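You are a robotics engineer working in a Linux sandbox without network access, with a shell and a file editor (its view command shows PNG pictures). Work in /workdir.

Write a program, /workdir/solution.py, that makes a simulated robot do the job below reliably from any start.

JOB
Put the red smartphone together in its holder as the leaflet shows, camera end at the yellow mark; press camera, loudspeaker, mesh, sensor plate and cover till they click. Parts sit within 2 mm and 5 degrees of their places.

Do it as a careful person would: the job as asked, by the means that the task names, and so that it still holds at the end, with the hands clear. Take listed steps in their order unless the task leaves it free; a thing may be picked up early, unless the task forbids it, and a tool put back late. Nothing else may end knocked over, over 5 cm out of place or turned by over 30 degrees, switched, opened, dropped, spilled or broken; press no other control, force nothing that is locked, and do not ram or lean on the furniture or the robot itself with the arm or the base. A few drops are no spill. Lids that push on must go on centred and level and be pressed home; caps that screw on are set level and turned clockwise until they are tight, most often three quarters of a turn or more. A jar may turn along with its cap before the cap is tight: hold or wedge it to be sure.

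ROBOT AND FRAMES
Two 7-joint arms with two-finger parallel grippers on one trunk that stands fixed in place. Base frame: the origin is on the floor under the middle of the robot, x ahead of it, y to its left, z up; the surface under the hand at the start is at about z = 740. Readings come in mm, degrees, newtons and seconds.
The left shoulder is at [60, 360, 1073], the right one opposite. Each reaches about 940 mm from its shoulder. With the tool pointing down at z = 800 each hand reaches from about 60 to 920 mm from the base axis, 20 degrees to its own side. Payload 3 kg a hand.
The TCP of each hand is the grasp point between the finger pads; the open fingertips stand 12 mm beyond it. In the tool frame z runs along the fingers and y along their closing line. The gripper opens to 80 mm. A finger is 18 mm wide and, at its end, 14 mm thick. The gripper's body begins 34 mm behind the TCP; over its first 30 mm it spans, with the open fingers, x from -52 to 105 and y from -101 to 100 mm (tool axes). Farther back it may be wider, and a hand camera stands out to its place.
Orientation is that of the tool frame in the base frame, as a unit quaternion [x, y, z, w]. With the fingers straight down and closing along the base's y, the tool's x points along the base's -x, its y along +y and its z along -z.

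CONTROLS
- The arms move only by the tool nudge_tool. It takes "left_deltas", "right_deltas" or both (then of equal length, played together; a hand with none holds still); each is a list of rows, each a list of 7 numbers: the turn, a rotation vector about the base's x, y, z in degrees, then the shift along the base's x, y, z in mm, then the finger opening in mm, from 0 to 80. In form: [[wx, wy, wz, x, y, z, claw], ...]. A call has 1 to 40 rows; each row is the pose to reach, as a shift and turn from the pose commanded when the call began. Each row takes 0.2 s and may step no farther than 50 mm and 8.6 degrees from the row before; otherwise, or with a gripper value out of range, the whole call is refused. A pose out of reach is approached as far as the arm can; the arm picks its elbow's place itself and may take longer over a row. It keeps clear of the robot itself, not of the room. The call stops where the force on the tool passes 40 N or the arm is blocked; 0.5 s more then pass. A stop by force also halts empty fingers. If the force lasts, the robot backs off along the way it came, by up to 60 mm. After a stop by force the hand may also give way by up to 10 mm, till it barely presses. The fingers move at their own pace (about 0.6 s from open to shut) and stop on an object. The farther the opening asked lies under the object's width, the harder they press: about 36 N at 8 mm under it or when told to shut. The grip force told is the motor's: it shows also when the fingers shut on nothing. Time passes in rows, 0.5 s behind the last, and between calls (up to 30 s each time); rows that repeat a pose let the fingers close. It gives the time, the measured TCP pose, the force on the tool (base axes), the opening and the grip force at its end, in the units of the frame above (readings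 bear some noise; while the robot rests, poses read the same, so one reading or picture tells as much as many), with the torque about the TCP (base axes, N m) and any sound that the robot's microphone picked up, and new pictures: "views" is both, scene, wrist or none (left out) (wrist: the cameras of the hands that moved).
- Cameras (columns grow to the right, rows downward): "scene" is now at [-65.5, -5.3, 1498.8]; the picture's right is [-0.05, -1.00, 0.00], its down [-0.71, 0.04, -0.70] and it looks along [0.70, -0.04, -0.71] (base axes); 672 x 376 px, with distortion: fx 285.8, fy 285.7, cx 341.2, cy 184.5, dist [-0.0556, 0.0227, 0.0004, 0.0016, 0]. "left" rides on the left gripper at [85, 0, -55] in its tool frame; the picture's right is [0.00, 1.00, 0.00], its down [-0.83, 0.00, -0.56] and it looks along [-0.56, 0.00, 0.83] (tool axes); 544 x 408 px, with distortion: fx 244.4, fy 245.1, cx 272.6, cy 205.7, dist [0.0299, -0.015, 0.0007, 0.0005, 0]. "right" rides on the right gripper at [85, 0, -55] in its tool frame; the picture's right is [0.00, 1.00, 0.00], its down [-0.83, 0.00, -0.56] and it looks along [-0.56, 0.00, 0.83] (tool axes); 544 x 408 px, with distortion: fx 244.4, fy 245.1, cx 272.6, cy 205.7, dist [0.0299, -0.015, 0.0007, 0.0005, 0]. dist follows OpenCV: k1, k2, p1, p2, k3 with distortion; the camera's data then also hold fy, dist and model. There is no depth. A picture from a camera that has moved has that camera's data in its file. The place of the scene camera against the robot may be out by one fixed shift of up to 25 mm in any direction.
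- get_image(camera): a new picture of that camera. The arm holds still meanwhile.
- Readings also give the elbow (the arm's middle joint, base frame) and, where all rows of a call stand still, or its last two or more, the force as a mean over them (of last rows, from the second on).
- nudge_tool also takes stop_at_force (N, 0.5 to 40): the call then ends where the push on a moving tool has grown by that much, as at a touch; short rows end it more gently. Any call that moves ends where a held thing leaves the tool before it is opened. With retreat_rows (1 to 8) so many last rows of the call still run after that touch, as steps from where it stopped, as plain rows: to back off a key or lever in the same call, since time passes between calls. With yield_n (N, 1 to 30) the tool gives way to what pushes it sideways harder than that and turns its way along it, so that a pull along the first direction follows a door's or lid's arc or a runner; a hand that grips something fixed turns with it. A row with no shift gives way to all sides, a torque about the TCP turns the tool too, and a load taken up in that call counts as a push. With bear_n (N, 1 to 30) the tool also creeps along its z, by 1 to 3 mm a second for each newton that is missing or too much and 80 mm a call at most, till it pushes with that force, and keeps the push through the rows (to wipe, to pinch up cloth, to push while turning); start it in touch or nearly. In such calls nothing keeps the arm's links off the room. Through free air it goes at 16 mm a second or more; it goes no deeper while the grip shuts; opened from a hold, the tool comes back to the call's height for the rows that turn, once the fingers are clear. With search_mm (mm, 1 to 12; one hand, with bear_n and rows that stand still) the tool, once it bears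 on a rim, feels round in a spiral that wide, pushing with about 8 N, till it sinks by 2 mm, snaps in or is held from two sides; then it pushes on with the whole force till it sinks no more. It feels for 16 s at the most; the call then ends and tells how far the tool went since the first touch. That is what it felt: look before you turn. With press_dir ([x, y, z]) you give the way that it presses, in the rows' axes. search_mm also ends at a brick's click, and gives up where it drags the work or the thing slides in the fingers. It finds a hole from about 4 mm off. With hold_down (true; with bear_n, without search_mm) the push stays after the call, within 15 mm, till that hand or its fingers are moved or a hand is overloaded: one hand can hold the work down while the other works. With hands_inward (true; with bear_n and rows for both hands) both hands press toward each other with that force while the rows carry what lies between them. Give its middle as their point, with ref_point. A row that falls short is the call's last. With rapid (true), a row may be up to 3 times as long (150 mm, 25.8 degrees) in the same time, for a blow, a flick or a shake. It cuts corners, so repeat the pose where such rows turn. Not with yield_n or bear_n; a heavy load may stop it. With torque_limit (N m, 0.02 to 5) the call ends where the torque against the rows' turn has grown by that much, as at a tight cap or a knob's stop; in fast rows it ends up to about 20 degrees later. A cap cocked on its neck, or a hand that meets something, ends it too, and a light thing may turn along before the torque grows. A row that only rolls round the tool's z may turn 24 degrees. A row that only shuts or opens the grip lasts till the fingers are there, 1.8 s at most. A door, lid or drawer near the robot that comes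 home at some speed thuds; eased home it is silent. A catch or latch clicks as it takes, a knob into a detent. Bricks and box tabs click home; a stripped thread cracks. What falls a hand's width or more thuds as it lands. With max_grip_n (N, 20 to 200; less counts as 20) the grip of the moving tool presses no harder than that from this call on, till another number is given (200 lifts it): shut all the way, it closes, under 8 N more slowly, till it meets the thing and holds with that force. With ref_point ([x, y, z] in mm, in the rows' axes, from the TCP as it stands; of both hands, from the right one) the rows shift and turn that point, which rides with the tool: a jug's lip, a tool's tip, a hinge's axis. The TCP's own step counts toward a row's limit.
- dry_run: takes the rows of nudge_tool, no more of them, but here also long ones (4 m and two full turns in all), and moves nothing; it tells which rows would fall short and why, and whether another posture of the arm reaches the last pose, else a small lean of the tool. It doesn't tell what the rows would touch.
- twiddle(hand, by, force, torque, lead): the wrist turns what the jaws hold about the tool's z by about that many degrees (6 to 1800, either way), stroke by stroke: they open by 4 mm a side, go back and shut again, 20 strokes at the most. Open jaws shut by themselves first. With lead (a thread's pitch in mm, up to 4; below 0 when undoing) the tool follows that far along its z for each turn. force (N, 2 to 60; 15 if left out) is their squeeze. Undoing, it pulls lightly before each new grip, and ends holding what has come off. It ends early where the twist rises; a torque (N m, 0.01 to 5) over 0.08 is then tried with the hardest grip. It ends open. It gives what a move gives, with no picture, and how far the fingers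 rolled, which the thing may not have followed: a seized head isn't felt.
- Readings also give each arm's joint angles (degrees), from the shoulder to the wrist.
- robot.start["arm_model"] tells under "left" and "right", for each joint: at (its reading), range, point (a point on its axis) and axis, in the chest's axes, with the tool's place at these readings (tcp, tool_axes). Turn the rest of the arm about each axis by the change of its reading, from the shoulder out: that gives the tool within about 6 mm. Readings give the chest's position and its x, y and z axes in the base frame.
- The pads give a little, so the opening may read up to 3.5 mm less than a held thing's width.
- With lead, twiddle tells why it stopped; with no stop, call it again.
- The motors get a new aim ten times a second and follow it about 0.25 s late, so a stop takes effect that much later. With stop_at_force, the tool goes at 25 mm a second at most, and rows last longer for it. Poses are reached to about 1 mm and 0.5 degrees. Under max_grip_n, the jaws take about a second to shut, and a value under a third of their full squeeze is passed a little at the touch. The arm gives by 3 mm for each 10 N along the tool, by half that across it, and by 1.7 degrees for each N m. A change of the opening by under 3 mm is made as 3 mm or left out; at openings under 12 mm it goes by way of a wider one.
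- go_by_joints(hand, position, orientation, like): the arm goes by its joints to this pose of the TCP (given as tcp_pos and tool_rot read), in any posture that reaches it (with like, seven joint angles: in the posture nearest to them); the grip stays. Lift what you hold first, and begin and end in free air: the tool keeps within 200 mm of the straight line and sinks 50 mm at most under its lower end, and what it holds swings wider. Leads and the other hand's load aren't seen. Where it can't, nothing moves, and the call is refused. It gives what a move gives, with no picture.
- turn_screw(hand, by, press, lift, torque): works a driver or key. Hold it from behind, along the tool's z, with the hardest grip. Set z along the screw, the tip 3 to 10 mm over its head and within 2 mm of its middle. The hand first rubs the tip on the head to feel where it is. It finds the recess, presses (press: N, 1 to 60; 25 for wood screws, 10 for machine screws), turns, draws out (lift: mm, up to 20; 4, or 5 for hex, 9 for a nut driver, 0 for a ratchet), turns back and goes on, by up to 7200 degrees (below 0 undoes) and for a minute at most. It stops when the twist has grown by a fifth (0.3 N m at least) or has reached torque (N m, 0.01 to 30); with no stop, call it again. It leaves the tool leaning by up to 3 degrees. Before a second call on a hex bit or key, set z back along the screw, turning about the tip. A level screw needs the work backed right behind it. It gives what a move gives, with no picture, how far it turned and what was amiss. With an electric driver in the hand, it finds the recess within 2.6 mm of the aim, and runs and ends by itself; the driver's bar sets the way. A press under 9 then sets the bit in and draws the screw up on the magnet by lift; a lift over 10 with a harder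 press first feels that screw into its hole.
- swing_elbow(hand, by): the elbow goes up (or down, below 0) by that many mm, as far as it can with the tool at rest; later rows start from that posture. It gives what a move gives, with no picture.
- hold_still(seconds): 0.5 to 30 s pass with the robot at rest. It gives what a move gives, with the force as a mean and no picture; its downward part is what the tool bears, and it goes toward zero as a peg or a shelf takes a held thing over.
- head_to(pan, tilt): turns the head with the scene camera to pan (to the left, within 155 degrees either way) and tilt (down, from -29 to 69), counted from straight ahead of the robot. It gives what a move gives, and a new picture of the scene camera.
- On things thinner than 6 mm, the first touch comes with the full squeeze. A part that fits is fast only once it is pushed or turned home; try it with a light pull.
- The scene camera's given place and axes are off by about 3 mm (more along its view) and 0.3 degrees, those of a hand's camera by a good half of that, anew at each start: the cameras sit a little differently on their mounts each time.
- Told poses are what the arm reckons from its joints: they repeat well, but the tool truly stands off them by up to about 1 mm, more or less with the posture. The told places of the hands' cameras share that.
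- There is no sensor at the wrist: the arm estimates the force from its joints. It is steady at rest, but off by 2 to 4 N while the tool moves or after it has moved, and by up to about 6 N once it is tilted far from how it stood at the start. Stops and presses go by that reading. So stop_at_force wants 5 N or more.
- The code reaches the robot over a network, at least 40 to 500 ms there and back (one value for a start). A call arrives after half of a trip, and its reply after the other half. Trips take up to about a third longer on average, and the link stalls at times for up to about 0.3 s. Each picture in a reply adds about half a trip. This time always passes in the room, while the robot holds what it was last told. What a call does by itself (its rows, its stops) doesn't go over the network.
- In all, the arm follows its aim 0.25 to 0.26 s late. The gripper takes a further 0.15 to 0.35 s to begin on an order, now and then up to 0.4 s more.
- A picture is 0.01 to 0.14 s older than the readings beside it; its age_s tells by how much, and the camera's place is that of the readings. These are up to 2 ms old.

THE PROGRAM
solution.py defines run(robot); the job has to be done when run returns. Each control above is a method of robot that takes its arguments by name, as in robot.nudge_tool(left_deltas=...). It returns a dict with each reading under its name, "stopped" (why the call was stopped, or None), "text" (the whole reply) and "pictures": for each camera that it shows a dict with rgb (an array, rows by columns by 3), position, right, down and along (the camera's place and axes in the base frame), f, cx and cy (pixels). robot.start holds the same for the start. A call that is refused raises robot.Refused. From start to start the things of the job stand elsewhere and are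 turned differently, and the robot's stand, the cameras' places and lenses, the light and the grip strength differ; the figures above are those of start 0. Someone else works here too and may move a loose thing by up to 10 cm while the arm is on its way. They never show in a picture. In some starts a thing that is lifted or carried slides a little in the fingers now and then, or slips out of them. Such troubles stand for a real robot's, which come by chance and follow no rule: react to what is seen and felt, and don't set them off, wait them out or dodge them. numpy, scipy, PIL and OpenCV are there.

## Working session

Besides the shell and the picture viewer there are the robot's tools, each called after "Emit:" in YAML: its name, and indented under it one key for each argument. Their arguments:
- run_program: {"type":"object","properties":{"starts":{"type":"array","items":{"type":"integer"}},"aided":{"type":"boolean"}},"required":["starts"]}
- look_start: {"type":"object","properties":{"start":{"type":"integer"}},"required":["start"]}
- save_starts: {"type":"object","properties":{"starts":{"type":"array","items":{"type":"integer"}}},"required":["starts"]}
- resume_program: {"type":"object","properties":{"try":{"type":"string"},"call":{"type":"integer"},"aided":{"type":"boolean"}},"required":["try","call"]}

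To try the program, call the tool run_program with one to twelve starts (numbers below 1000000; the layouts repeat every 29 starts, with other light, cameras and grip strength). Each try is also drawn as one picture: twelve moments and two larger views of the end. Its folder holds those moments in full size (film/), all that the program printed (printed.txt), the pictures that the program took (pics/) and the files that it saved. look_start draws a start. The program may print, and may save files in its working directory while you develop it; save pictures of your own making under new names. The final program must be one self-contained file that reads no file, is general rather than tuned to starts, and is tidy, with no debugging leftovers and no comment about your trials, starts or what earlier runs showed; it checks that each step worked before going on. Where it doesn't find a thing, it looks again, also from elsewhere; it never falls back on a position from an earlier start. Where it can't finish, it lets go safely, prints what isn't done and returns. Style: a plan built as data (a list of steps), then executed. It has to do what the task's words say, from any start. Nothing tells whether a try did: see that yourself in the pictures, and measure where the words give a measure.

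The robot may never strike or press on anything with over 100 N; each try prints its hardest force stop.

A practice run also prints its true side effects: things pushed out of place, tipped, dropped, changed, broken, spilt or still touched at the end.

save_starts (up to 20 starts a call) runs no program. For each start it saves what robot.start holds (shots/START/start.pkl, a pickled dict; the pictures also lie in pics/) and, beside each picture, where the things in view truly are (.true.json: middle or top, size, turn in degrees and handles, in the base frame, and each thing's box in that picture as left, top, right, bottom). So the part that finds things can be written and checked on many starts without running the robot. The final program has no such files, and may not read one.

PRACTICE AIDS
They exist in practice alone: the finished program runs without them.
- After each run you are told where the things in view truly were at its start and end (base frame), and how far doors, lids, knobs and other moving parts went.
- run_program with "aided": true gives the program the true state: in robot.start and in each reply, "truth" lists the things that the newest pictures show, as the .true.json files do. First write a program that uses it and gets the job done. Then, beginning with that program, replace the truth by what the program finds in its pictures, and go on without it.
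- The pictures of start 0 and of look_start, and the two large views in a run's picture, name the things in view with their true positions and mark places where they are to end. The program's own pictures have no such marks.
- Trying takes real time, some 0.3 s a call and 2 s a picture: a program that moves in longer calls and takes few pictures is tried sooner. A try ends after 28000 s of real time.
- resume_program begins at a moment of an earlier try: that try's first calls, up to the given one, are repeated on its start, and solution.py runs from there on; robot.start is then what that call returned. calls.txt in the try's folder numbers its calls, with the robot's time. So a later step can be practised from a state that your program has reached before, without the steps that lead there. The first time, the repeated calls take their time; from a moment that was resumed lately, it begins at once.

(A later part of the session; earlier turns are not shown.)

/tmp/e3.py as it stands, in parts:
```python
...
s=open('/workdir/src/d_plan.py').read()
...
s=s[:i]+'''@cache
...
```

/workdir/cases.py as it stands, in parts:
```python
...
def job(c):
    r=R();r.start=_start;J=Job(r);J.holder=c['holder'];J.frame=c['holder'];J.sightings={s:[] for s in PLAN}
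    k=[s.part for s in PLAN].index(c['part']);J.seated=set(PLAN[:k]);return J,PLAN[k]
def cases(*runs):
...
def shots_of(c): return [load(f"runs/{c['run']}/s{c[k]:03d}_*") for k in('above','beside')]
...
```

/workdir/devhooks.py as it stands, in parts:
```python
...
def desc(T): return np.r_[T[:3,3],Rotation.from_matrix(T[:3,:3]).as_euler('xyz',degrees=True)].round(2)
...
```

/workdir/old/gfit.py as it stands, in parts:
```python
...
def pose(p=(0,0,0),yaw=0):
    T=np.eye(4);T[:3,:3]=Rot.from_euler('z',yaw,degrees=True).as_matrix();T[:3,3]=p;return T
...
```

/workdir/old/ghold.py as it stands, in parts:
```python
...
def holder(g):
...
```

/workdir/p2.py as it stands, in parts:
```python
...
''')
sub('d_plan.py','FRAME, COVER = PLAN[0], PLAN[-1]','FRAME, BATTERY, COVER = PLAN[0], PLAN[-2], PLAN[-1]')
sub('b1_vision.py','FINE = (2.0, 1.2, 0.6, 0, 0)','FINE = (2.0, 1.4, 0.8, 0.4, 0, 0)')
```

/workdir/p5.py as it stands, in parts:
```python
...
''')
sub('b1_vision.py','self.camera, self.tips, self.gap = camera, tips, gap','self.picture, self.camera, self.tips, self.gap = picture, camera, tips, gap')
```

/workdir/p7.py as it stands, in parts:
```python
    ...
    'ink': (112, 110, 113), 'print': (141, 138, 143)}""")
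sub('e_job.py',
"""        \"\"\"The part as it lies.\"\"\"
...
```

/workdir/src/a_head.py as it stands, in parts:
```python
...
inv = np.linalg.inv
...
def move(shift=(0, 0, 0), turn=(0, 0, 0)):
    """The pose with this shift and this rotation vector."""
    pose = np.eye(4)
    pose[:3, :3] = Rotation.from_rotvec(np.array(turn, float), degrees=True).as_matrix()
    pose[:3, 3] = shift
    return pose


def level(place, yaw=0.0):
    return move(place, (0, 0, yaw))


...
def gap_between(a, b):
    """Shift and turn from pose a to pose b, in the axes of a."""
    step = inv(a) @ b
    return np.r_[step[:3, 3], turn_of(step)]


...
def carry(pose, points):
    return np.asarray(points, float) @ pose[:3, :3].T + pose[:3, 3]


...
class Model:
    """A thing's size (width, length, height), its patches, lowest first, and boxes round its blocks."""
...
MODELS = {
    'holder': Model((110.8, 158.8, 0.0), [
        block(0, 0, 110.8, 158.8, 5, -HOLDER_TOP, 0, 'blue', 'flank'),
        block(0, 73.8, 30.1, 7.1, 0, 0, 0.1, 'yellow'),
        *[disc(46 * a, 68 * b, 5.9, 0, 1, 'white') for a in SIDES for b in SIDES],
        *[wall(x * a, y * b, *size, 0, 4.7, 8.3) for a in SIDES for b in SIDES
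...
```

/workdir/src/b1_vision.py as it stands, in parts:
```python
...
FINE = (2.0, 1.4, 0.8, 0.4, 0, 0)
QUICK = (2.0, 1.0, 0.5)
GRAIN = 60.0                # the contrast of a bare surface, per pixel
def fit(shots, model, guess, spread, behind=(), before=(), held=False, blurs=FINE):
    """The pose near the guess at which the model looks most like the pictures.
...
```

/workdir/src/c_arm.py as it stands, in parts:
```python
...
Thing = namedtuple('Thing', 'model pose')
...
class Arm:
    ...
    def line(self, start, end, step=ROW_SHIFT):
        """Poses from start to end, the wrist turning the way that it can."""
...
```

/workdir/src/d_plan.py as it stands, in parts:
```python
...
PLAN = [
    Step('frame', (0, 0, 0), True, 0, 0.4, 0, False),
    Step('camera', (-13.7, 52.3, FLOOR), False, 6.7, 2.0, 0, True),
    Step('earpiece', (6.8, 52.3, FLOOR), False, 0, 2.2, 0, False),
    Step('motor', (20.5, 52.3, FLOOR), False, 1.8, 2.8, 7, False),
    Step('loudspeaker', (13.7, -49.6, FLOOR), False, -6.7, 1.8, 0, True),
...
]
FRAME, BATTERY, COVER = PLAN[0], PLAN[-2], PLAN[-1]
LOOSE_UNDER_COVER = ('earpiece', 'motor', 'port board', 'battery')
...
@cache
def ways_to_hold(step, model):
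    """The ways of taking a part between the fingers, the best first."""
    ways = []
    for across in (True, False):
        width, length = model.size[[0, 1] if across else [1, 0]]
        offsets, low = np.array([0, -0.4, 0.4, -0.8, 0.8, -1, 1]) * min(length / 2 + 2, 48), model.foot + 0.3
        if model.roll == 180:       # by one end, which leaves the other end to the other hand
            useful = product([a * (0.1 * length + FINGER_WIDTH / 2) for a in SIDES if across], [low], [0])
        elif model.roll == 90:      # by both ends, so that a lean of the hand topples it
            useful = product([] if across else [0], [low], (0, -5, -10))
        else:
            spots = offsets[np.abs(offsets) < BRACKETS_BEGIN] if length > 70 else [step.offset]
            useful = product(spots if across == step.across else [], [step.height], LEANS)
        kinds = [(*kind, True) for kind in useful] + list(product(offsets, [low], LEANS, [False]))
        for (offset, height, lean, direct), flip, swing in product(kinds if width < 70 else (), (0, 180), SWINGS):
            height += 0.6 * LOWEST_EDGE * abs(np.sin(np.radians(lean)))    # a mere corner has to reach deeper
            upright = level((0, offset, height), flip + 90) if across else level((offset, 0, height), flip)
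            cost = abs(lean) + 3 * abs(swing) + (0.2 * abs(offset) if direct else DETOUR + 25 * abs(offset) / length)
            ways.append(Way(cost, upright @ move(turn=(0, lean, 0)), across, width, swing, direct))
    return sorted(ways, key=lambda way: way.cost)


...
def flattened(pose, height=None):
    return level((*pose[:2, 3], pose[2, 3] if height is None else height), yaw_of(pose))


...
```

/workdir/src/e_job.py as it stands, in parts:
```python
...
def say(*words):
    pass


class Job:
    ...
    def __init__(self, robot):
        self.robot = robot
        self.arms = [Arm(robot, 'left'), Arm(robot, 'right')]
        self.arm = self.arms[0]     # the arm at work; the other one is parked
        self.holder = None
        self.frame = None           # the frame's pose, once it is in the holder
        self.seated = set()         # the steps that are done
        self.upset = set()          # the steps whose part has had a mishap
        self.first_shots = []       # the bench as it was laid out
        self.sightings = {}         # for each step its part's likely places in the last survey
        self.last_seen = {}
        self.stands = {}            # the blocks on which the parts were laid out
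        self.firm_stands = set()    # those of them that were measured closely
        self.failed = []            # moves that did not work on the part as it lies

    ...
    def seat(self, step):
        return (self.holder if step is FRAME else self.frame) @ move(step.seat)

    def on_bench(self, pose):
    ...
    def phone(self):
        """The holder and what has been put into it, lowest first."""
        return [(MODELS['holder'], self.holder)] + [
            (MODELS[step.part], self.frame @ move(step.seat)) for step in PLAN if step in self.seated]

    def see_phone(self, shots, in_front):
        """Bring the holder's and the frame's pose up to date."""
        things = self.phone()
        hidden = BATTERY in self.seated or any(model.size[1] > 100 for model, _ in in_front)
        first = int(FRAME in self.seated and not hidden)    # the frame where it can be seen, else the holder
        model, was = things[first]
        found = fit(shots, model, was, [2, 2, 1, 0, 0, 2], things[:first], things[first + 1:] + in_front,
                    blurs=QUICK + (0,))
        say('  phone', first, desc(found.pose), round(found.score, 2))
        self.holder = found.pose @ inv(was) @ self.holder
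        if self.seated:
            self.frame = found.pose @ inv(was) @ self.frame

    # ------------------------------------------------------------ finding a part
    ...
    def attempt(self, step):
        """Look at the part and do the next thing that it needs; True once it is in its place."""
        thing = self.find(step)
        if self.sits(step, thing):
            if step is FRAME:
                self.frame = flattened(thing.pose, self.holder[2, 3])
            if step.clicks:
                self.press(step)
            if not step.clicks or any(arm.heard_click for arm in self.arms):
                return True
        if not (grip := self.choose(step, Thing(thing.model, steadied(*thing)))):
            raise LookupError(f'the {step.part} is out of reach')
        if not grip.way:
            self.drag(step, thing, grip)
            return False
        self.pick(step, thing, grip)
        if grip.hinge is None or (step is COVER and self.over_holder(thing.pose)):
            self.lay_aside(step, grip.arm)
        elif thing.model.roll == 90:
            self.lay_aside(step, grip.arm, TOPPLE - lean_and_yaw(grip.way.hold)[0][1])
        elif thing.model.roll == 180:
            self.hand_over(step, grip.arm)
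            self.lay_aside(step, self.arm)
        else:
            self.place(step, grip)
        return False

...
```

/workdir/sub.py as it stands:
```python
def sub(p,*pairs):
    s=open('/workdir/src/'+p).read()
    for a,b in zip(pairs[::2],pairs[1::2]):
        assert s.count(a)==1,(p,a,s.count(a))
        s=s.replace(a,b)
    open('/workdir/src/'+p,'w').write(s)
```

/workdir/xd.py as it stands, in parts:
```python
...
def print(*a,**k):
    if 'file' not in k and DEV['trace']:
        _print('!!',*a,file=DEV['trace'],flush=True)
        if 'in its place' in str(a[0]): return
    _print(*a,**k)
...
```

```bash
cd /workdir && tail -n 120 runs/029_start32/trace.txt | grep -v "spot\|turned" | sed 's/  */ /g; s/\.0\([],]\)/\1/g; s/\. / /g; s/\.\]/]/g' | cut -c1-130 | head -90; echo; grep "phone" runs/029_start32/trace.txt | sed 's/  */ /g' | awk '{printf "%s %s %s %s %s %s %s | ", $1,$3,$4,$5,$6,$(NF-1),$NF} NR%3==0{print ""}'
```

```text
#215 SITS? [-2.05 -1.1 0.86 0.48 -0.23 0.39] proud 0.93
#217 held up [-0.2 -0.55 -4.25 -0.32 -0.46 0.02] -1.6895208411500278
!! earpiece: the fingers did not get down beside it; trying again
#220 lead [799.54 64.11 755.53 0.48 -0.23 -89.91] 0
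#221 [s079] ([799, 64, 758], -90, 0, [755, 760])
#221 phone 0 [747.99 70.12 751.82 0 0 -89.99] 0.66
#221 above left 0 [799.33 64.27 755.5 -1.74 0.78 -90.14] 0.6
#222 [s080] ([799, 64, 758], -90, 0, [755, 760])
#222 phone 0 [747.84 70.07 752.32 0 0 -90 ] 0.52
#222 both 0 [799.35 64.27 755.84 -0.76 -0.11 -90.13] 0.77 lift [0.01 0.08]
#222 SITS? [-1.47 -0.94 0.52 -0.76 -0.11 0.06] proud 0.62
#224 held up [ 0.3 -0.44 -4.1 0.12 0.12 -0.12] -2.467178813646595
!! earpiece: the fingers did not get down beside it; trying again
#227 lead [799.35 64.27 755.84 -0.76 -0.11 -90.13] 0
#228 [s081] ([800, 64, 758], -90, 0, [755, 760])
#228 phone 0 [747.91 70.14 752.25 0 0 -90.1 ] 0.66
#228 above left 0 [799.64 63.93 755.81 -0.16 -1.83 -90.5 ] 0.84
#229 [s082] ([800, 64, 758], -90, 0, [755, 760])
#229 phone 0 [747.96 69.65 752.17 0 0 -90.03] 0.42
#229 both 0 [799.61 63.83 755.61 -0.5 -1.61 -90.49] 0.68 lift [0.16 0.06]
#229 SITS? [-1.47 -0.79 0.44 -0.5 -1.61 -0.28] proud 0.65
#231 held up [-0.93 -0.23 -4.57 -0.18 0.06 0.25] -2.2952426928121596
!! earpiece: the fingers did not get down beside it; trying again
#234 lead [799.61 63.83 755.61 -0.5 -1.61 -90.49] 0
#236 [s083] ([800, 64, 758], -90, 0, [755, 760])
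#236 phone 0 [748.02 69.95 752.17 0 0 -89.91] 0.3
#236 above left 0 [798.85 63.58 755.61 -10.16 -2.74 -88.71] 0.8
#238 [s084] ([800, 64, 758], -90, 0, [755, 760])
#238 phone 0 [748.06 70.54 752.34 0 0 -90.08] 0.66
#238 above left 0 [799.83 64.23 755.58 0.84 -0.14 -89.74] 0.86
#240 [s085] ([800, 64, 758], -90, 0, [755, 760])
#240 phone 0 [747.93 69.76 752.3 0 0 -89.92] 0.3
#240 above left 0 [799.08 64 755.58 -5.58 3.42 -89.5 ] 0.79
#241 [s086] ([800, 64, 758], -90, 0, [755, 760])
#241 phone 0 [747.94 69.74 752.47 0 0 -89.87] 0.29
#241 both 0 [799.59 63.9 755.9 0.01 2.46 -89.78] 0.76 lift [0.24 0 ]
#241 SITS? [-1.33 -0.82 0.43 0 2.46 0.29] proud 0.67
#241 ===== motor real 499
#241 lead [800.39 48.88 755.47 0 0 -90.06] 0
#243 [s087] ([800, 50, 758], -90, 0, [755, 760])
#243 phone 0 [748.21 69.94 751.42 0 0 -90.01] 0.7
#243 above left 0 [799.53 50.14 755.33 -1.31 0.58 -90.88] 0.66
#244 [s088] ([800, 50, 758], -90, 0, [755, 760])
#244 phone 0 [748.03 70.13 752.02 0 0 -90.07] 0.56
#244 both 0 [799.61 50.07 755.34 -0.32 -0.23 -90.42] 0.56 lift [0.02 0.04]
#244 SITS? [-0.97 -0.79 0.31 -0.32 -0.23 -0.16] proud 0.37
#244 ===== port board real 510
#244 lead [698.66 83.46 755.02 0 0 -90.26] 0
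#245 [s089] ([698, 83, 757], -90, 0, [755, 760])
#245 phone 0 [748.06 70.01 752.17 0 0 -90.1 ] 0.29
#245 above left 0 [697.94 83.24 754.99 0.45 0.44 -90.5 ] 0.66
#246 [s090] ([698, 83, 757], -90, 0, [755, 760])
#246 phone 0 [748.13 69.91 752.14 0 0 -90.07] 0.33
#246 both 0 [697.97 83.44 755.5 0.43 -0.23 -90.38] 0.72 lift [0.05 0.07]
#246 SITS? [-0.2 -0.8 0.36 0.43 -0.24 -0.12] proud 0.48
#246 ===== battery real 516
#246 lead [738.6 69.66 755.14 0 0 -90.26] 0
#247 [s091] ([737, 70, 758], -90, 0, [755, 761])
#247 phone 1 [747.65 70.05 752.48 0 0 -90.28] 0.42
#247 above left 0 [737.55 70.36 755.14 0.25 -0.06 -90.17] 0.53
#248 [s092] ([737, 70, 758], -90, 0, [755, 761])
#248 phone 1 [747.59 70.27 752.09 0 0 -90.2 ] 0.41
#248 both 0 [737.43 70.35 755.53 0.1 -0.12 -90.16] 0.47 lift [0.05 0.05]
#248 SITS? [-0.05 -0.46 0.44 0.1 -0.12 0.03] proud 0.54
#248 ===== cover real 546
#248 lead [597.93 51.14 740 0 0 90 ] 0
#249 [s093] ([598, 49, 745], 88, 0, [740, 750])
#249 above left 0 [598.25 48.64 739.41 -0.28 -0.02 88.08] 0.7
#250 [s094] ([598, 49, 745], 88, 0, [740, 750])
#250 both 0 [598.19 48.58 739.7 -0.25 0.1 88.09] 0.67 lift [0.05 0.27]
#253 at grip left [ 0 0 4.2 0 0 -90 ] 0 72 0 [-0.18 -0.08 -0.1 0.23 -0.11 -0.31]
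#254 gap 57.0
#254 [s095] ([598, 49, 745], 88, 0, [740, 750])
#254 true-held [-0.1 0.34 0.4 ] tilt 0 exp 0.2
#254 held [ 0.3 0 0.23 -0.25 -0 -0 ] 0.53
#257 [s096] ([747, 70, 770], -90, 0, [765, 775])
#257 phone 0 [747.94 70.15 752.52 0 0 -90.14] 0.47
#257 true-held [ 0.33 0.3 -0.23] tilt 0 exp 0.2
#257 held [-0 -0 -0.19 0.18 -0 0 ] 0.56
#257 phone 0 [747.96 70.16 752.52 0 0 -90.14] 0.47
#261 placed None [ 0.06 -0.02 0.92 -0.06 -0 0.22]
#263 lead [748.12 69.86 754.12 0 0 -90.34] 0
#265 [s097] ([748, 70, 760], -90, 0, [755, 765])
#265 phone 0 [747.4 70.24 752.39 0 0 -90.02] 0.23
#265 above left 0 [747.85 70.33 754.12 0.52 0.09 -90.46] 0.63
#266 [s098] ([748, 70, 760], -90, 0, [755, 765])
#266 phone 0 [747.44 70.12 752.58 0 0 -90.09] 0.18
#266 both 0 [747.31 70.26 755.08 0.32 -0.11 -90.54] 0.73 lift [0.06 0.35]
#266 SITS? [-0.44 -0.3 0.89 0.32 -0.11 -0.26] proud 1.3
#269 pressed 22 : snap [ 0.44 -0.54 -0.38 -0.11 -0.23 0.32]

#5 0 [747.64 69.49 752.23 -90.02] 0.58 | #8 0 [748.97 69.39 753.46 -90.05] 0.6 | #25 0 [748.35 70.03 752.09 -90.03] 0.21 | 
#25 0 [748.35 70.01 752.08 -90.04] 0.21 | #33 0 [747.91 69.96 752.31 -90.13] 0.25 | #34 0 [748.01 70. 752.3 -90.13] 0.26 | 
#41 1 [748.37 70. 752.82 -90.28] 0.81 | #41 1 [748.38 70.01 752.82 -90.28] 0.81 | #48 1 [748.27 69.82 752.65 -90.17] 0.83 | 
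#49 1 [748.27 69.87 752.7 -90.22] 0.81 | #61 1 [747.8 70.69 752.91 -90.08] 0.83 | #61 1 [747.79 70.69 752.9 -90.05] 0.84 | 
#68 1 [747.44 70.24 752.72 -89.93] 0.83 | #69 1 [747.44 70.25 752.67 -89.94] 0.82 | #76 1 [747.53 70.54 752.56 -89.94] 0.84 | 
#76 1 [747.53 70.54 752.56 -89.94] 0.84 | #85 1 [748.55 70.42 752.59 ] 0.69 | #86 1 [748.46 70.5 752.55 ] 0.79 | 
#93 1 [748.59 70.4 752.37 -90.03] 0.76 | #93 1 [748.6 70.4 752.37 -90.04] 0.76 | #103 1 [748.8 70.56 752.41 -89.97] 0.85 | 
#104 1 [748.8 70.57 752.2 -89.93] 0.78 | #118 1 [747.72 70.36 752.28 ] 0.79 | #118 1 [747.64 70.43 752.37 -90.12] 0.81 | 
#124 1 [747.86 70.35 752.2 -90.13] 0.84 | #125 1 [747.83 70.37 752.26 -90.13] 0.83 | #138 1 [748.12 70.2 753.82 -90.11] 0.72 | 
#138 1 [748.1 70.14 753.87 -90.16] 0.74 | #146 1 [747.93 70.39 753.9 -90.28] 0.83 | #147 1 [748.05 70.37 753.75 -90.27] 0.79 | 
#155 1 [747.78 70.73 753.4 ] 0.27 | #155 1 [747.85 70.75 753.47 -90.06] 0.26 | #165 1 [747.57 70.59 752.7 -90.18] 0.76 | 
#166 1 [747.52 70.75 752.57 -90.44] 0.67 | #176 1 [747.54 70.62 752.6 -90.19] 0.64 | #176 1 [747.55 70.64 752.58 -90.11] 0.67 | 
#181 1 [747.37 70.79 752.77 -90.17] 0.77 | #182 1 [747.59 70.74 752.68 -90.05] 0.71 | #197 1 [747.73 70.73 753.34 ] 0.27 | 
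#197 1 [747.64 70.64 753.39 -90.49] 0.27 | #205 1 [748.05 70.35 752.17 -90.16] 0.38 | #206 1 [747.96 70.29 752. -90.14] 0.35 | 
#207 0 [748. 70.2 751.97 -90.06] 0.7 | #208 0 [748.05 69.72 751.91 -89.95] 0.48 | #214 0 [747.91 70.13 752.06 -90.15] 0.72 | 
#215 0 [748.2 69.43 751.67 -90.11] 0.39 | #221 0 [747.99 70.12 751.82 -89.99] 0.66 | #222 0 [747.84 70.07 752.32 ] 0.52 | 
#228 0 [747.91 70.14 752.25 ] 0.66 | #229 0 [747.96 69.65 752.17 -90.03] 0.42 | #236 0 [748.02 69.95 752.17 -89.91] 0.3 | 
#238 0 [748.06 70.54 752.34 -90.08] 0.66 | #240 0 [747.93 69.76 752.3 -89.92] 0.3 | #241 0 [747.94 69.74 752.47 -89.87] 0.29 | 
#243 0 [748.21 69.94 751.42 -90.01] 0.7 | #244 0 [748.03 70.13 752.02 -90.07] 0.56 | #245 0 [748.06 70.01 752.17 ] 0.29 | 
#246 0 [748.13 69.91 752.14 -90.07] 0.33 | #247 1 [747.65 70.05 752.48 -90.28] 0.42 | #248 1 [747.59 70.27 752.09 ] 0.41 | 
#257 0 [747.94 70.15 752.52 -90.14] 0.47 | #257 0 [747.96 70.16 752.52 -90.14] 0.47 | #265 0 [747.4 70.24 752.39 -90.02] 0.23 | 
#266 0 [747.44 70.12 752.58 -90.09] 0.18 | 
```

```bash
cd /workdir && sed -n '/===== battery/,$p' runs/029_start37/trace.txt | grep -v "spot\|turned" | sed 's/  */ /g; s/\.0\([],]\)/\1/g; s/\. / /g; s/\.\]/]/g' | cut -c1-130 | head -80
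```

```text
#175 ===== battery real 380
#175 lead [ 807.02 -117.42 750 0 0 -90 ] 0
#177 [s068] ([807, -117, 753], -90, 0, [750, 756])
#177 above right 0 [ 807.3 -116.71 749.92 0.75 0.24 -90.54] 0.66
#178 [s069] ([807, -117, 753], -90, 0, [750, 756])
#178 both 0 [ 807.33 -116.65 750.04 0.5 0.12 -90.46] 0.67 lift [0.05 0.25]
#181 at grip right [ 0 0 2.5 0 0 90 ] 0 65 0 [ 0.08 -0.15 0.14 0 -0.23 0.35]
#182 gap 50.4
#182 [s070] ([807, -116, 753], -90, 1, [750, 756])
#182 true-held [-0.24 0.4 0.26] tilt 1 exp 0.0
#182 held [ 0.03 -0 0.45 0.09 0 -0 ] 0.55
#184 [s071] ([738, 20, 766], -90, 1, [763, 770])
#184 phone 1 [747.21 20.23 752.31 0 0 -90.23] 0.35
#184 true-held [-0.22 0.4 -0.09] tilt 1 exp 0.5
#184 held [ 0.01 -0 -0.06 -0.22 0 0 ] 0.51
#184 phone 1 [747.19 20.24 752.31 0 0 -90.25] 0.35
#186 placed None [ 0.01 0.11 0.81 -0.25 -0 -0.21]
#188 lead [737.49 20.28 755.31 0 0 -90.25] 0
#189 [s072] ([738, 20, 758], -90, 0, [755, 761])
#189 phone 1 [747.22 20.33 752.73 0 0 -89.95] 0.36
#189 above right 0 [737.36 20.26 755.16 0.27 -0.07 -90 ] 0.52
#190 [s073] ([738, 20, 758], -90, 0, [755, 761])
#190 phone 1 [747.25 20.33 752.65 0 0 -89.98] 0.35
#190 both 0 [737.31 20.26 755.35 0.19 0.23 -89.98] 0.44 lift [0.1 0.09]
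#190 SITS? [ 0.08 -0.24 -0.3 0.19 0.23 0.01] proud -0.1
!! battery: in its place
#190 ===== earpiece real 426
#190 lead [799.56 13.55 755.65 0 0 -89.98] 0
#192 [s074] ([800, 13, 758], -91, 0, [755, 760])
#192 phone 0 [747.76 20.3 752.14 0 0 -90.17] 0.76
#192 above left 0 [799.52 13.47 755.6 0.53 -0.72 -90.52] 0.87
#193 [s075] ([800, 13, 758], -91, 0, [755, 760])
#193 phone 0 [747.76 20.01 751.87 0 0 -90.04] 0.5
#193 both 0 [799.54 13.31 755.31 0.65 -1.35 -90.56] 0.81 lift [0.13 0.07]
#193 SITS? [-0.3 -0.95 0.44 0.65 -1.35 -0.41] proud 0.65
#193 ===== motor real 436
#193 lead [800.45 -0.69 754.87 0 0 -90.14] 0
#194 [s076] ([799, 0, 758], -90, 0, [755, 760])
#194 phone 0 [747.88 20.08 751.4 0 0 -90.09] 0.78
#194 above left 0 [799.49 0.25 754.79 1.78 -1.82 -89.43] 0.67
#195 [s077] ([799, 0, 758], -90, 0, [755, 760])
#195 phone 0 [747.9 19.61 751.21 0 0 -89.99] 0.53
#195 both 0 [799.1 0.97 755.75 0.55 1.12 -90.26] 0.49 lift [0.1 0.06]
#195 SITS? [-2.01 -1.51 1.53 0.55 1.12 -0.17] proud 1.7
#197 held up [-0.74 -1.18 -3.71 0.02 0.36 0.22] -3.0395540144700597
!! motor: the fingers did not get down beside it; trying again
#200 lead [799.1 0.97 755.75 0.55 1.12 -90.26] 0
#202 [s078] ([799, 0, 758], -90, 0, [755, 760])
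#202 phone 0 [747.65 19.66 751.73 0 0 -89.88] 0.59
#202 above right 0 [798.84 -0.32 755.72 -1.91 -0.58 -89.37] 0.6
#203 [s079] ([799, 0, 758], -90, 0, [755, 760])
#203 phone 0 [747.62 19.51 751.9 0 0 -89.84] 0.49
#203 both 0 [799.18 0.22 755 -0.44 1.38 -89.52] 0.63 lift [0.13 0.05]
#203 SITS? [-1.23 -1.2 0.1 -0.45 1.38 0.42] proud 0.27
#203 ===== port board real 455
#203 lead [698.45 32.79 754.9 0 0 -89.94] 0
#204 [s080] ([698, 34, 757], -90, 0, [755, 760])
#204 phone 0 [747.84 20.06 751.82 0 0 -90.02] 0.21
#204 above right 0 [697.7 34.39 754.82 -0.29 0.06 -90.07] 0.67
#205 [s081] ([698, 34, 757], -90, 0, [755, 760])
#205 phone 0 [747.84 19.94 752 0 0 -90.11] 0.3
#205 both 0 [697.66 34.01 755.91 -1.05 0.39 -89.94] 0.71 lift [0.08 0.17]
#205 SITS? [-0.55 -1.07 0.91 -1.05 0.39 0.28] proud 1.16
#205 ===== battery real 460
#205 lead [738.58 19.91 755 0 0 -90.21] 0
#206 [s082] ([737, 20, 758], -90, 0, [755, 761])
#206 phone 1 [747.63 20.32 752.47 0 0 -89.87] 0.46
#206 above right 0 [737.62 20.16 755 0.28 0.07 -89.9 ] 0.53
#207 [s083] ([737, 20, 758], -90, 0, [755, 761])
#207 phone 1 [747.62 20.3 752.33 0 0 -89.97] 0.37
#207 both 0 [737.6 20.21 755.06 0.27 0.37 -89.81] 0.49 lift [0.17 0.13]
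#207 SITS? [ 0.08 -0.32 -0.27 0.27 0.37 0.16] proud 0.03
#207 ===== cover real 487
#207 lead [588.89 74.46 740 0 0 10 ] 0
#208 [s084] ([590, 79, 745], 15, 0, [740, 750])
#208 above right 0 [589.99 78.51 739.13 0.22 0.39 14.84] 0.74
#209 [s085] ([590, 79, 745], 15, 0, [740, 750])
#209 both 0 [590.05 78.47 739.17 0.22 0.35 14.84] 0.73 lift [0.18 0.24]
#212 at grip right [ 0 -0 4.2 0 0 90 ] 0 72 0 [-0.27 0.03 -0.23 -0.04 -0.32 0.05]
#213 gap 57.1
```

```bash
cd /workdir && cat > t25.py <<'EOF'
from cases import *
import time
C=cases('027','029')
# look-over cases: loose parts examined after the battery
out=[];seenb={}
for c in C:
    if c['part']=='battery' and abs(c['truth'][0][2]-758)<1 and abs(c['truth'][0][0]-738)<3: seenb.setdefault(c['run'],0);seenb[c['run']]+=1
    if c['run'] in seenb and c['part'] in LOOSE_UNDER_COVER and c['truth'][2]<2: out.append(c)
print(len(out))
res={k:[] for k in('frame','holder','both','all')}
for c in out:
    J,step=job(c);J.seated=set(PLAN[:-1])-{step};shots=shots_of(c);m=MODELS[c['part']]
    H=level((748,round((c['holder'][1,3]+30)/50)*50-30,752),-90);J.holder=J.frame=H
    things=J.phone();front=[(m,c['pose'])];line=[]
    def join(ths): return Model(ths[0][0].size,[[(col,carry(inv(H)@p,pts)) for col,pts in b] for mm,p in ths for b in mm.blocks])
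    for k,(model,behind,before) in dict(frame=(things[1][0],things[:1],things[2:]+front),holder=(things[0][0],[],things[1:]+front),both=(join(things[:2]),[],things[2:]+front),all=(join(things),[],front)).items():
        t=time.time();f=fit(shots,model,H,[2,2,1,0,0,2],behind,before,blurs=QUICK+(0,))
        off=gap_between(f.pose@move(step.seat),c['pose']);res[k].append(off[:3]);line.append(f'{off[:3].round(1)} {f.score:.2f} {time.time()-t:.1f}')
    if max(np.abs(r[-1]).max() for r in res.values())>1.0: print(c['run'],c['part'][:4],*line,sep=' | ')
for k,r in res.items(): r=np.array(r);print(k,r.mean(0),r.std(0),np.abs(r).max(0))
EOF
python t25.py
```

```text
83
027_start34 | moto | [-0.1 -0.3  1.6] 0.34 0.3 | [-0.1 -0.3  0.3] 0.40 0.4 | [-0.1 -0.3  0.3] 0.40 0.7 | [-0.3  0.1 -0.3] 0.44 1.2
027_start34 | port | [ 0.5 -0.2  1.7] 0.10 0.3 | [ 0.2 -0.5  0.4] 0.23 0.4 | [ 0.2 -0.5  0.4] 0.18 0.6 | [ 0.2 -0.1  0.3] 0.51 1.2
027_start40 | earp | [-0.3 -0.6  1.3] 0.45 0.3 | [-0.2 -0.8  0.4] 0.46 0.4 | [-0.3 -0.8  0.5] 0.44 0.6 | [-0.5 -0.2 -0.2] 0.43 1.1
027_start40 | moto | [-0.7 -0.1 -0.4] 0.47 0.3 | [-0.9 -0.5 -0.7] 0.26 0.4 | [-0.9 -0.5 -0.6] 0.25 0.6 | [-0.8  0.1 -1.2] 0.38 1.0
027_start40 | port | [-2.2 -0.4 -1.1] 0.05 0.3 | [-1.  -0.3 -0.2] 0.25 0.4 | [-1.4 -0.3 -0.3] 0.19 0.5 | [-0.9 -0.2 -0.3] 0.45 1.1
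027_start40 | port | [-0.8 -0.   1.1] 0.39 0.3 | [-0.8  0.1  0.9] 0.19 0.4 | [-0.7  0.1  0.9] 0.20 0.7 | [-0.7 -0.   0.8] 0.29 1.1
027_start41 | port | [-0.8 -0.4 -1.1] 0.08 0.3 | [ 0.2 -0.3  0.2] 0.15 0.4 | [-0.1 -0.4  0.1] 0.12 0.6 | [-0.4 -0.3  0. ] 0.46 1.1
027_start44 | port | [ 0.1 -0.4  1.1] 0.46 0.2 | [ 0.4 -0.6  0.7] 0.26 0.4 | [ 0.4 -0.6  0.7] 0.26 0.6 | [ 0.1 -0.4  0.6] 0.49 1.1
027_start49 | port | [ 0.3 -0.2  1.2] 0.38 0.3 | [-0.  -0.5  0.5] 0.28 0.4 | [ 0.3 -0.5  0.6] 0.29 0.6 | [ 0.2 -0.3  0.6] 0.36 1.1
027_start51 | moto | [-0.1 -0.1  0.6] 0.33 0.3 | [-1.1 -0.3 -1.2] 0.18 0.4 | [-1.1 -0.4 -0.9] 0.13 0.6 | [-0.6  0.2 -1.6] 0.15 1.2
027_start51 | port | [-0.3 -0.   0.9] 0.10 0.3 | [-1.  -0.5 -0.9] 0.12 0.4 | [-0.5 -0.5 -0.3] 0.07 0.6 | [-0.3 -0.2 -0.6] 0.35 1.2
029_start32 | earp | [-0.4 -0.1  0.2] 0.45 0.3 | [-1.4 -0.5  0.8] 0.46 0.4 | [-0.8 -0.3  0.4] 0.41 0.6 | [-0.4  0.1 -0.2] 0.37 1.1
029_start32 | earp | [-0.6 -0.4  0.7] 0.19 0.3 | [-1.6 -1.   0.9] 0.38 0.4 | [-1.  -0.8  0.6] 0.34 0.6 | [-0.5 -0.3 -0.1] 0.33 1.2
029_start32 | earp | [-0.5 -0.6  0.6] 0.36 0.3 | [-1.1 -0.8  0.6] 0.52 0.4 | [-0.9 -0.7  0.5] 0.49 0.6 | [-0.7 -0.3 -0. ] 0.37 1.2
029_start32 | earp | [-0.3 -0.3  0.5] 0.11 0.3 | [-1.  -0.7  0.5] 0.41 0.4 | [-0.5 -0.6  0.4] 0.35 0.5 | [-0.3 -0.2 -0.3] 0.33 1.1
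029_start37 | moto | [-0.8 -0.4  0.1] 0.47 0.3 | [-2.1 -1.2  1.8] 0.53 0.4 | [-1.9 -1.1  1.7] 0.50 0.6 | [-1.  -0.3  0.3] 0.44 1.2
029_start37 | moto | [-0.2 -0.7  1.3] 0.32 0.3 | [-1.  -0.8  0.1] 0.49 0.4 | [-0.8 -0.9  0.3] 0.44 0.6 | [-0.9 -0.4 -0.5] 0.34 1.1
029_start39 | port | [ 0.5 -0.4  1.4] 0.13 0.3 | [ 0.1 -0.3  0.3] 0.17 0.4 | [ 0.  -0.4  0.4] 0.16 0.6 | [ 0.  -0.2  0.1] 0.46 1.2
029_start42 | earp | [ 1.5 -0.7  1.1] 0.07 0.3 | [ 1.6 -0.5 -0.5] 0.22 0.4 | [ 1.4 -0.5 -0.3] 0.21 0.6 | [ 0.9 -0.3 -0.4] 0.19 1.2
029_start42 | moto | [ 1.7 -0.5 -3.5] -0.15 0.3 | [ 0.6 -0.4 -0.2] 0.32 0.4 | [ 0.6 -0.4 -0.3] 0.20 0.6 | [ 0.1 -0.4 -0.3] 0.21 1.2
029_start42 | port | [ 1.7 -0.8 -1.3] -0.04 0.3 | [ 0.3 -0.6  0.5] 0.26 0.4 | [ 0.1 -0.6  0.6] 0.26 0.6 | [-0.2 -0.4  0.6] 0.40 1.1
029_start43 | moto | [0.4 0.1 1.4] 0.49 0.3 | [ 0.4 -0.2  0.7] 0.33 0.4 | [ 0.5 -0.2  0.7] 0.34 0.6 | [0.4 0.1 0.3] 0.36 1.1
029_start48 | batt | [ 0.5 -0.5 -2. ] 0.18 0.3 | [ 0.1 -1.1  0. ] 0.19 0.5 | [ 0.1 -0.9  0.1] 0.19 0.8 | [-0.1 -0.5  0.2] 0.39 1.2
029_start48 | earp | [ 0.1 -0.3 -1.2] 0.26 0.3 | [ 0.3 -0.7  0.1] 0.44 0.4 | [ 0.3 -0.7  0.1] 0.37 0.6 | [-0.1 -0.2 -0.7] 0.37 1.2
029_start48 | port | [ 1.2 -1.2  0.4] -0.07 0.3 | [ 0.9 -0.3  1. ] 0.25 0.4 | [ 1.2 -0.3  1.3] 0.12 0.5 | [ 0.4 -0.2  0.5] 0.47 1.1
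029_start48 | batt | [ 0.2 -0.4 -1.6] 0.18 0.3 | [-0.  -1.2  0.2] 0.16 0.5 | [-0.  -1.   0.2] 0.13 0.7 | [-0.2 -0.6  0.4] 0.40 1.2
029_start50 | batt | [ 0.3 -0.4 -0.2] 0.44 0.3 | [ 0.2 -1.1  0.3] 0.30 0.5 | [ 0.2 -0.9  0.3] 0.30 0.8 | [ 0.2 -0.7  0.3] 0.44 1.2
029_start50 | moto | [-0.6 -0.   0.8] 0.40 0.3 | [-1.5 -0.8  1.9] 0.53 0.4 | [-1.4 -0.7  1.9] 0.51 0.6 | [-0.5  0.1  0.4] 0.42 1.2
029_start54 | batt | [ 0.2 -0.6  0.1] 0.36 0.3 | [ 0.7 -1.1  0.2] 0.14 0.5 | [ 0.5 -0.8  0.1] 0.13 0.8 | [ 0.2 -0.6  0.1] 0.34 1.2
029_start54 | batt | [ 0.3 -0.5 -0.1] 0.30 0.3 | [ 0.8 -1.2  0.2] 0.14 0.5 | [ 0.5 -0.8  0. ] 0.13 0.8 | [ 0.2 -0.5 -0. ] 0.33 1.2
frame [-0.01 -0.23  0.21] [0.53 0.31 0.81] [2.24 1.24 3.53]
holder [-0.08 -0.53  0.26] [0.64 0.37 0.45] [2.06 1.23 1.91]
both [-0.06 -0.45  0.27] [0.54 0.33 0.41] [1.87 1.1  1.86]
all [-0.1  -0.17 -0.02] [0.35 0.25 0.37] [0.96 0.67 1.62]
```

```bash
cd /workdir && cat > t25.py <<'EOF'
from cases import *
import time
C=cases('027','029')
out=[];seenb={}
for c in C:
    if c['part']=='battery' and abs(c['truth'][0][2]-758)<1 and abs(c['truth'][0][0]-738)<3: seenb.setdefault(c['run'],0);seenb[c['run']]+=1
    c['late']=c['run'] in seenb
    if c['part'] in('frame','cover'): continue
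    step=[s for s in PLAN if s.part==c['part']][0];m=MODELS[c['part']]
    H=level((748,round((c['holder'][1,3]+30)/50)*50-30,752),-90);c['H']=H
    if np.abs(carry(H@move(step.seat),(0,0,(m.top+m.foot)/2))-c['truth'][0]).max()<1.5 and c['truth'][2]<2: out.append(c)
print(len(out))
res={}
for c in out[int(sys.argv[1])::2]:
    J,step=job(c)
    if c['late']: J.seated=set(PLAN[:-1])-{step}
    shots=shots_of(c);m=MODELS[c['part']];H=J.holder=J.frame=c['H']
    things=J.phone();front=[(m,c['pose'])];line=[]
    def join(ths): return Model(ths[0][0].size,[[(col,carry(inv(H)@p,pts)) for col,pts in b] for mm,p in ths for b in mm.blocks])
    for k,(model,behind,before) in dict(frame=(things[1][0],things[:1],things[2:]+front),parts=(join(things[1:]),things[:1],front),all=(join(things),[],front)).items():
        t=time.time();f=fit(shots,model,H,[2,2,1,0,0,2],behind,before,blurs=QUICK+(0,))
        off=gap_between(f.pose@move(step.seat),c['pose']);res.setdefault((c['late'],k),[]).append(off[[0,1,2,5]]*[1,1,1,abs(off[5])<20])
for k,r in sorted(res.items()): r=np.array(r);print(k,len(r),r.mean(0),r.std(0),np.abs(r).max(0))
EOF
python t25.py 0 & python t25.py 1; wait
```

```text
143
(False, 'all') 30 [-0.01 -0.06 -0.08  0.33] [0.24 0.37 0.35 0.88] [0.57 0.87 0.82 2.37]
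(False, 'frame') 30 [-0.03 -0.02 -0.1   0.34] [0.24 0.36 0.28 0.9 ] [0.62 0.83 0.67 2.44]
(False, 'parts') 30 [-0.03 -0.03 -0.1   0.34] [0.24 0.35 0.31 0.88] [0.67 0.89 0.85 2.43]
(True, 'all') 42 [-0.1  -0.16 -0.07  0.22] [0.29 0.27 0.24 0.77] [0.89 0.6  0.6  2.32]
(True, 'frame') 42 [-0.04 -0.21  0.16  0.2 ] [0.51 0.32 0.96 0.83] [2.24 0.76 3.53 2.39]
(True, 'parts') 42 [-0.12 -0.03 -0.07  0.25] [0.27 0.26 0.23 0.81] [0.84 0.75 0.66 2.49]
143
(False, 'all') 30 [-0.03 -0.11  0.02  0.18] [0.35 0.26 0.34 0.72] [1.19 0.68 0.79 2.3 ]
(False, 'frame') 30 [-0.04 -0.11  0.02  0.2 ] [0.33 0.26 0.29 0.74] [0.98 0.56 0.65 2.25]
(False, 'parts') 30 [-0.04 -0.09 -0.    0.2 ] [0.32 0.25 0.32 0.72] [0.99 0.56 0.67 2.25]
(True, 'all') 41 [-0.09 -0.18  0.04 -0.04] [0.4  0.23 0.47 0.48] [0.96 0.67 1.62 1.76]
(True, 'frame') 41 [ 0.03 -0.24  0.26 -0.07] [0.55 0.31 0.63 0.47] [1.75 1.24 1.7  1.57]
(True, 'parts') 41 [-0.1  -0.02  0.04 -0.01] [0.33 0.25 0.35 0.45] [0.94 0.79 0.97 1.57]
```

```bash
cd /workdir && cat > p8.py <<'EOF'
from sub import sub
sub('e_job.py',
"""        self.holder = None
        self.frame = None           # the frame's pose, once it is in the holder
""",
"""        self.holder = None          # the pose of the holder, and of the phone in it
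""",
"""        return (self.holder if step is FRAME else self.frame) @ move(step.seat)
""","""        return self.holder @ move(step.seat)
""",
"""        return [(MODELS['holder'], self.holder)] + [
            (MODELS[step.part], self.frame @ move(step.seat)) for step in PLAN if step in self.seated]
""",
"""        return [Thing(MODELS['holder'], self.holder)] + [
            Thing(MODELS[step.part], self.seat(step)) for step in PLAN if step in self.seated]
""",
"""        \"\"\"Bring the holder's and the frame's pose up to date.\"\"\"
        things = self.phone()
        hidden = BATTERY in self.seated or any(model.size[1] > 100 for model, _ in in_front)
        first = int(FRAME in self.seated and not hidden)    # the frame where it can be seen, else the holder
        model, was = things[first]
        found = fit(shots, model, was, [2, 2, 1, 0, 0, 2], things[:first], things[first + 1:] + in_front,
                    blurs=QUICK + (0,))
        say('  phone', first, desc(found.pose), round(found.score, 2))
        self.holder = found.pose @ inv(was) @ self.holder
        if self.seated:
            self.frame = found.pose @ inv(was) @ self.frame
""",
"""        \"\"\"Measure the phone anew; where it is missing or hidden, its holder stands for it.\"\"\"
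        holder, *parts = self.phone()
        if parts and not any(model is MODELS[COVER.part] for model, _ in in_front):
            model, behind, before = assembled(frozenset(self.seated)), [holder], in_front
        else:
            model, behind, before = holder.model, [], parts + in_front
        self.holder, score = fit(shots, model, self.holder, [2, 2, 1, 0, 0, 2], behind, before, blurs=QUICK)
        say('  phone', len(behind), desc(self.holder), round(score, 2))
""",
"""            if step is FRAME:
                self.frame = flattened(thing.pose, self.holder[2, 3])
""","")
sub('b1_vision.py',"QUICK = (2.0, 1.0, 0.5)","QUICK = (2.0, 1.0, 0.5, 0)")
sub('d_plan.py',"FRAME, BATTERY, COVER = PLAN[0], PLAN[-2], PLAN[-1]","COVER = PLAN[-1]",
"""@cache
def ways_to_hold(""","""@cache
def assembled(steps):
    \"\"\"The parts of these steps in their seats, as one thing.\"\"\"
    blocks = [[(colour, np.add(corners, step.seat)) for colour, corners in block]
              for step in PLAN if step in steps for block in MODELS[step.part].blocks]
    return Model(MODELS['frame'].size, blocks)


@cache
def ways_to_hold(""")
EOF
python p8.py; grep -n "QUICK\|FRAME\|BATTERY\|self.frame\b" src/*.py x[dfg].py; ./mk.sh xd.py xf.py
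```

```text
src/b1_vision.py:179:QUICK = (2.0, 1.0, 0.5, 0)
src/e_job.py:131:        self.holder, score = fit(shots, model, self.holder, [2, 2, 1, 0, 0, 2], behind, before, blurs=QUICK)
```

```bash
cd /workdir && grep "=====" runs/029_start48/trace.txt | tr '\n' ' '; echo; sed -n '/===== cover/,$p' runs/029_start48/trace.txt | grep -v "spot\|phone\|turned" | sed 's/  */ /g; s/\.0\([],]\)/\1/g; s/\. / /g; s/\.\]/]/g' | cut -c1-130 | head -40;  grep "=====" runs/029_start43/trace.txt | tr '\n' ' '
```

```text
#19 ===== frame real 57 #32 ===== camera real 90 #55 ===== earpiece real 134 #72 ===== motor real 162 #85 ===== loudspeaker real 187 #105 ===== mesh real 220 #127 ===== port board real 247 #141 ===== main board real 266 #206 ===== sensor plate real 675 #228 ===== battery real 713 #245 ===== earpiece real 749 #247 ===== motor real 756 #249 ===== port board real 760 #251 ===== battery real 765 #253 ===== cover real 779 
#253 ===== cover real 779
#253 lead [614.32 -12.6 740 0 0 20 ] 0
#254 [s117] ([614, -13, 745], 17, 0, [740, 750])
#254 above right 0 [613.86 -14 738.28 -0.06 0.23 17.42] 0.75
#255 [s118] ([614, -13, 745], 17, 0, [740, 750])
#255 both 0 [613.97 -14.1 738.44 -0.13 0.15 17.47] 0.76 lift [0.08 0.14]
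#257 at grip right [-0 19.2 4.2 0 0 90 ] 0 72 0 [-0.42 0.06 0.04 0.11 -0.35 -0.03]
#258 gap 57.1
#258 [s119] ([614, -13, 745], 17, 0, [740, 750])
#258 true-held [ 1.03 -0.29 1.66] tilt 0 exp 0.1
#258 held [-0.02 -0 0.4 -0.16 0 0 ] 0.56
#260 [s120] ([747, -30, 771], -90, 0, [766, 776])
#260 true-held [0.57 1.04 1.16] tilt 0 exp 0.2
#260 held [-0 0 -0.01 -0.01 0 -0 ] 0.77
#262 placed None [ 0.2 -0.04 1.13 -0.17 -0.11 -0.15]
#264 lead [746.95 -30.95 753.31 0 0 -89.74] 0
#265 [s121] ([748, -30, 760], -90, 0, [755, 765])
#265 above right 0 [747.1 -31.02 753.31 0.13 -0.12 -89.86] 0.71
#266 [s122] ([748, -30, 760], -90, 0, [755, 765])
#266 both 0 [746.74 -31.16 753.83 -0.01 -0.12 -89.9 ] 0.73 lift [0.06 0.01]
#266 SITS? [ 0.2 -0.25 0.77 -0.01 -0.12 -0.13] proud 0.84
#269 pressed 22 [ 1.16 0.78 0.74 0.11 -0.23 -0.07]
#270 pressed 30 : snap [ 1.06 0.98 -0.66 0.11 -0.23 -0.07]
!! cover: in its place
!! calls 274 real 829
#19 ===== frame real 55 #39 ===== camera real 100 #59 ===== earpiece real 139 #74 ===== motor real 164 #90 ===== loudspeaker real 192 #109 ===== mesh real 222 #138 ===== port board real 256 #155 ===== main board real 277 #212 ===== sensor plate real 657 #235 ===== battery real 689 #255 ===== earpiece real 719 #257 ===== motor real 726 #259 ===== port board real 730 #261 ===== battery real 734 #263 ===== cover real 742 
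```

```bash
cd /workdir && sed -n '/===== main board/,/===== sensor/p' runs/029_start48/trace.txt | grep -v "phone\|turned\|sighted" | sed 's/  */ /g; s/\.0\([],]\)/\1/g; s/\. / /g; s/\.\]/]/g' | cut -c1-110 | grep -v "spot" | head -70;  sed -n '/===== main board/,/===== sensor/p' runs/029_start43/trace.txt | grep -v "phone\|turned\|sighted" | sed 's/  */ /g; s/\.0\([],]\)/\1/g; s/\. / /g; s/\.\]/]/g' | cut -c1-110 | head -24; grep "sighted main" runs/029_start4[38]/trace.txt
```

```text
#141 ===== main board real 266
#141 lead [737.85 259.8 750 0 0 90 ] 0
#143 [s056] ([844, -224, 752], -79, 0, [750, 754])
#143 above left None None 0
#144 [s057] ([844, -224, 752], -79, 0, [750, 754])
#145 [s058] ([844, -224, 752], -79, 0, [750, 754])
#146 [s059] ([844, -224, 752], -79, 0, [750, 754])
#147 [s060] ([844, -224, 752], -79, 0, [750, 754])
#149 [s061] ([844, -224, 752], -79, 0, [750, 754])
#150 [s062] ([844, -224, 752], -79, 0, [750, 754])
#151 [s063] ([844, -224, 752], -79, 0, [750, 754])
#152 [s064] ([844, -224, 752], -79, 0, [750, 754])
#152 change [669 202 745] 2.84
#152 change [703 -30 757] 2.66
#152 change [789 -25 757] 2.41
#152 change [702 -60 757] 2.34
#152 change [788 -1 757] 2.23
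#152 change [765 -47 757] 2.13
#152 change [790 -51 757] 1.95
#152 change [724 -38 757] 1.51
#152 change [762 4 757] 1.38
#152 change [706 -10 757] 0.96
#152 lead [668.72 202.22 745 0 0 -90.06] 0
#154 [s065] ([844, -224, 752], -79, 0, [750, 754])
#154 above right None None 0
#154 lead [718.44 295.03 750 0 0 -80 ] 0
#157 [s066] ([844, -224, 752], -79, 0, [750, 754])
#157 above left 90 [787.09 266.91 755.98 11.28 -15.45 -89.91] 0.36
#158 [s067] ([844, -224, 752], -79, 0, [750, 754])
#158 above left 90 [739.25 266.04 739.02 18.26 5.63 86.74] 0.45
#159 [s068] ([844, -224, 752], -79, 0, [750, 754])
#159 above left 90 [699.83 270.23 759.4 1.92 7.28 89.91] 0.35
#160 [s069] ([844, -224, 752], -79, 0, [750, 754])
#160 both 90 [703.93 271.62 765.87 2.65 8.19 89.86] 0.17 lift [0.25 1.1 ]
#160 lead [702.51 -29.6 757 0 0 -90.06] 0
#162 [s070] ([844, -224, 752], -79, 0, [750, 754])
#162 above right None None 0
#162 lead [789.28 -25.35 757 0 0 -90.06] 0
#163 [s071] ([844, -224, 752], -79, 0, [750, 754])
#163 above right 90 [843.79 -34.08 760.42 -1.78 -2.32 0.22] 0.18
#163 lead [701.77 -59.95 757 0 0 -90.06] 0
#164 [s072] ([844, -224, 752], -79, 0, [750, 754])
#164 above right None None 0
#164 lead [787.82 -0.69 757 0 0 -90.06] 0
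#165 [s073] ([844, -224, 752], -79, 0, [750, 754])
#165 above right 180 [773.66 15.01 743.06 -1.01 -1 89.09] 0.38
#167 [s074] ([844, -224, 752], -79, 0, [750, 754])
#167 above left 90 [748.52 50.12 751.44 9.02 15.17 -91.91] 0.04
#168 [s075] ([844, -224, 752], -79, 0, [750, 754])
#168 both 180 [774.15 14.71 744.17 -3.73 8.15 88.47] -0.01 lift [1.56 1.54]
#168 lead [764.74 -46.79 757 0 0 -90.06] 0
#170 [s076] ([844, -224, 752], -79, 0, [750, 754])
#170 above right 180 [ 806.91 -107.46 750.96 10.51 8.21 -72.47] 0.41
#171 [s077] ([844, -224, 752], -79, 0, [750, 754])
#171 above right 90 [ 766.04 -48.35 745.3 -17.1 7.93 -178.62] 0.51
#172 [s078] ([844, -224, 752], -79, 0, [750, 754])
#172 above right 180 [ 807.98 -107.13 751.01 8.69 10.22 -74.37] 0.37
#173 [s079] ([844, -224, 752], -79, 0, [750, 754])
#173 both 180 [ 809.25 -108.41 749.34 -10.96 -12.2 108.3 ] 0.03 lift [2.32 4.46]
#173 lead [738.04 261.08 750 0 0 90 ] 0
#175 [s080] ([844, -224, 752], -79, 0, [750, 754])
#175 above left 180 [760.54 270.22 746.63 -3.47 -15.37 -89.36] 0.29
#175 lead [779.44 -31.23 754.62 0 0 -89.91] 0
#177 [s081] ([844, -224, 752], -79, 0, [750, 754])
#177 above right 180 [763.49 11.79 750.96 -1.43 -0.24 -89.56] 0.08
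#178 [s082] ([844, -224, 752], -79, 0, [750, 754])
#179 [s083] ([844, -224, 752], -79, 0, [750, 754])
#180 [s084] ([844, -224, 752], -79, 0, [750, 754])
#181 [s085] ([844, -224, 752], -79, 0, [750, 754])
#183 [s086] ([844, -224, 752], -79, 0, [750, 754])
#155 ===== main board real 277
#155 lead [738.36 259.17 750 0 0 90 ] 0
#157 [s059] ([851, -222, 752], -84, 0, [750, 754])
#157 spot 0 [738.35 262.52 749.42 -9.8 19.58 91.37] -0.75
#157 spot 0 [750.16 263.9 754.98 -1.88 -5.76 91.69] -0.05
#157 spot 0 [748.63 261.31 759.5 -19.51 7.97 -86.49] -0.41
#157 spot 0 [750.5 263.9 750.87 0.79 -8.49 91.45] -0.05
#157 spot 0 [749.1 261.63 754.91 -19.84 7.92 -86.92] -0.4
#157 spot 0 [750.05 263.76 758.06 -7.24 -8.26 92.78] -0.12
#157 spot 0 [748.42 261.3 762.48 -17.61 13.07 -86.05] -0.4
#157 above left None None 0
#158 [s060] ([851, -222, 752], -84, 0, [750, 754])
#159 [s061] ([851, -222, 752], -84, 0, [750, 754])
#160 [s062] ([851, -222, 752], -84, 0, [750, 754])
#161 [s063] ([851, -222, 752], -84, 0, [750, 754])
#163 [s064] ([851, -222, 752], -84, 0, [750, 754])
#164 [s065] ([851, -222, 752], -84, 0, [750, 754])
#165 [s066] ([851, -222, 752], -84, 0, [750, 754])
#166 [s067] ([851, -222, 752], -84, 0, [750, 754])
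#166 change [701 -19 757] 5.02
#166 change [709 -45 757] 4.21
#166 change [791 -24 757] 2.65
#166 change [780 -5 757] 2.17
#166 change [654 170 745] 1.94
runs/029_start43/trace.txt:#19   sighted main board [738. 259.  90.] 0.47
runs/029_start43/trace.txt:#19   sighted main board [772. 261.  90.] 0.43
runs/029_start43/trace.txt:#166   sighted main board [738. 260.  90.] 0.48
runs/029_start43/trace.txt:#166   sighted main board [810. 296. -80.] 0.43
runs/029_start43/trace.txt:#192   sighted main board [ 848. -221.  -90.] 0.5
runs/029_start43/trace.txt:#192   sighted main board [636. 262.   0.] 0.32
runs/029_start48/trace.txt:#19   sighted main board [738. 260.  90.] 0.45
runs/029_start48/trace.txt:#19   sighted main board [718. 296. -80.] 0.44
runs/029_start48/trace.txt:#152   sighted main board [718. 295. -80.] 0.45
runs/029_start48/trace.txt:#152   sighted main board [738. 261.  90.] 0.43
runs/029_start48/trace.txt:#186   sighted main board [ 840. -224.  -90.] 0.52
runs/029_start48/trace.txt:#186   sighted main board [633. 264.   0.] 0.4
```

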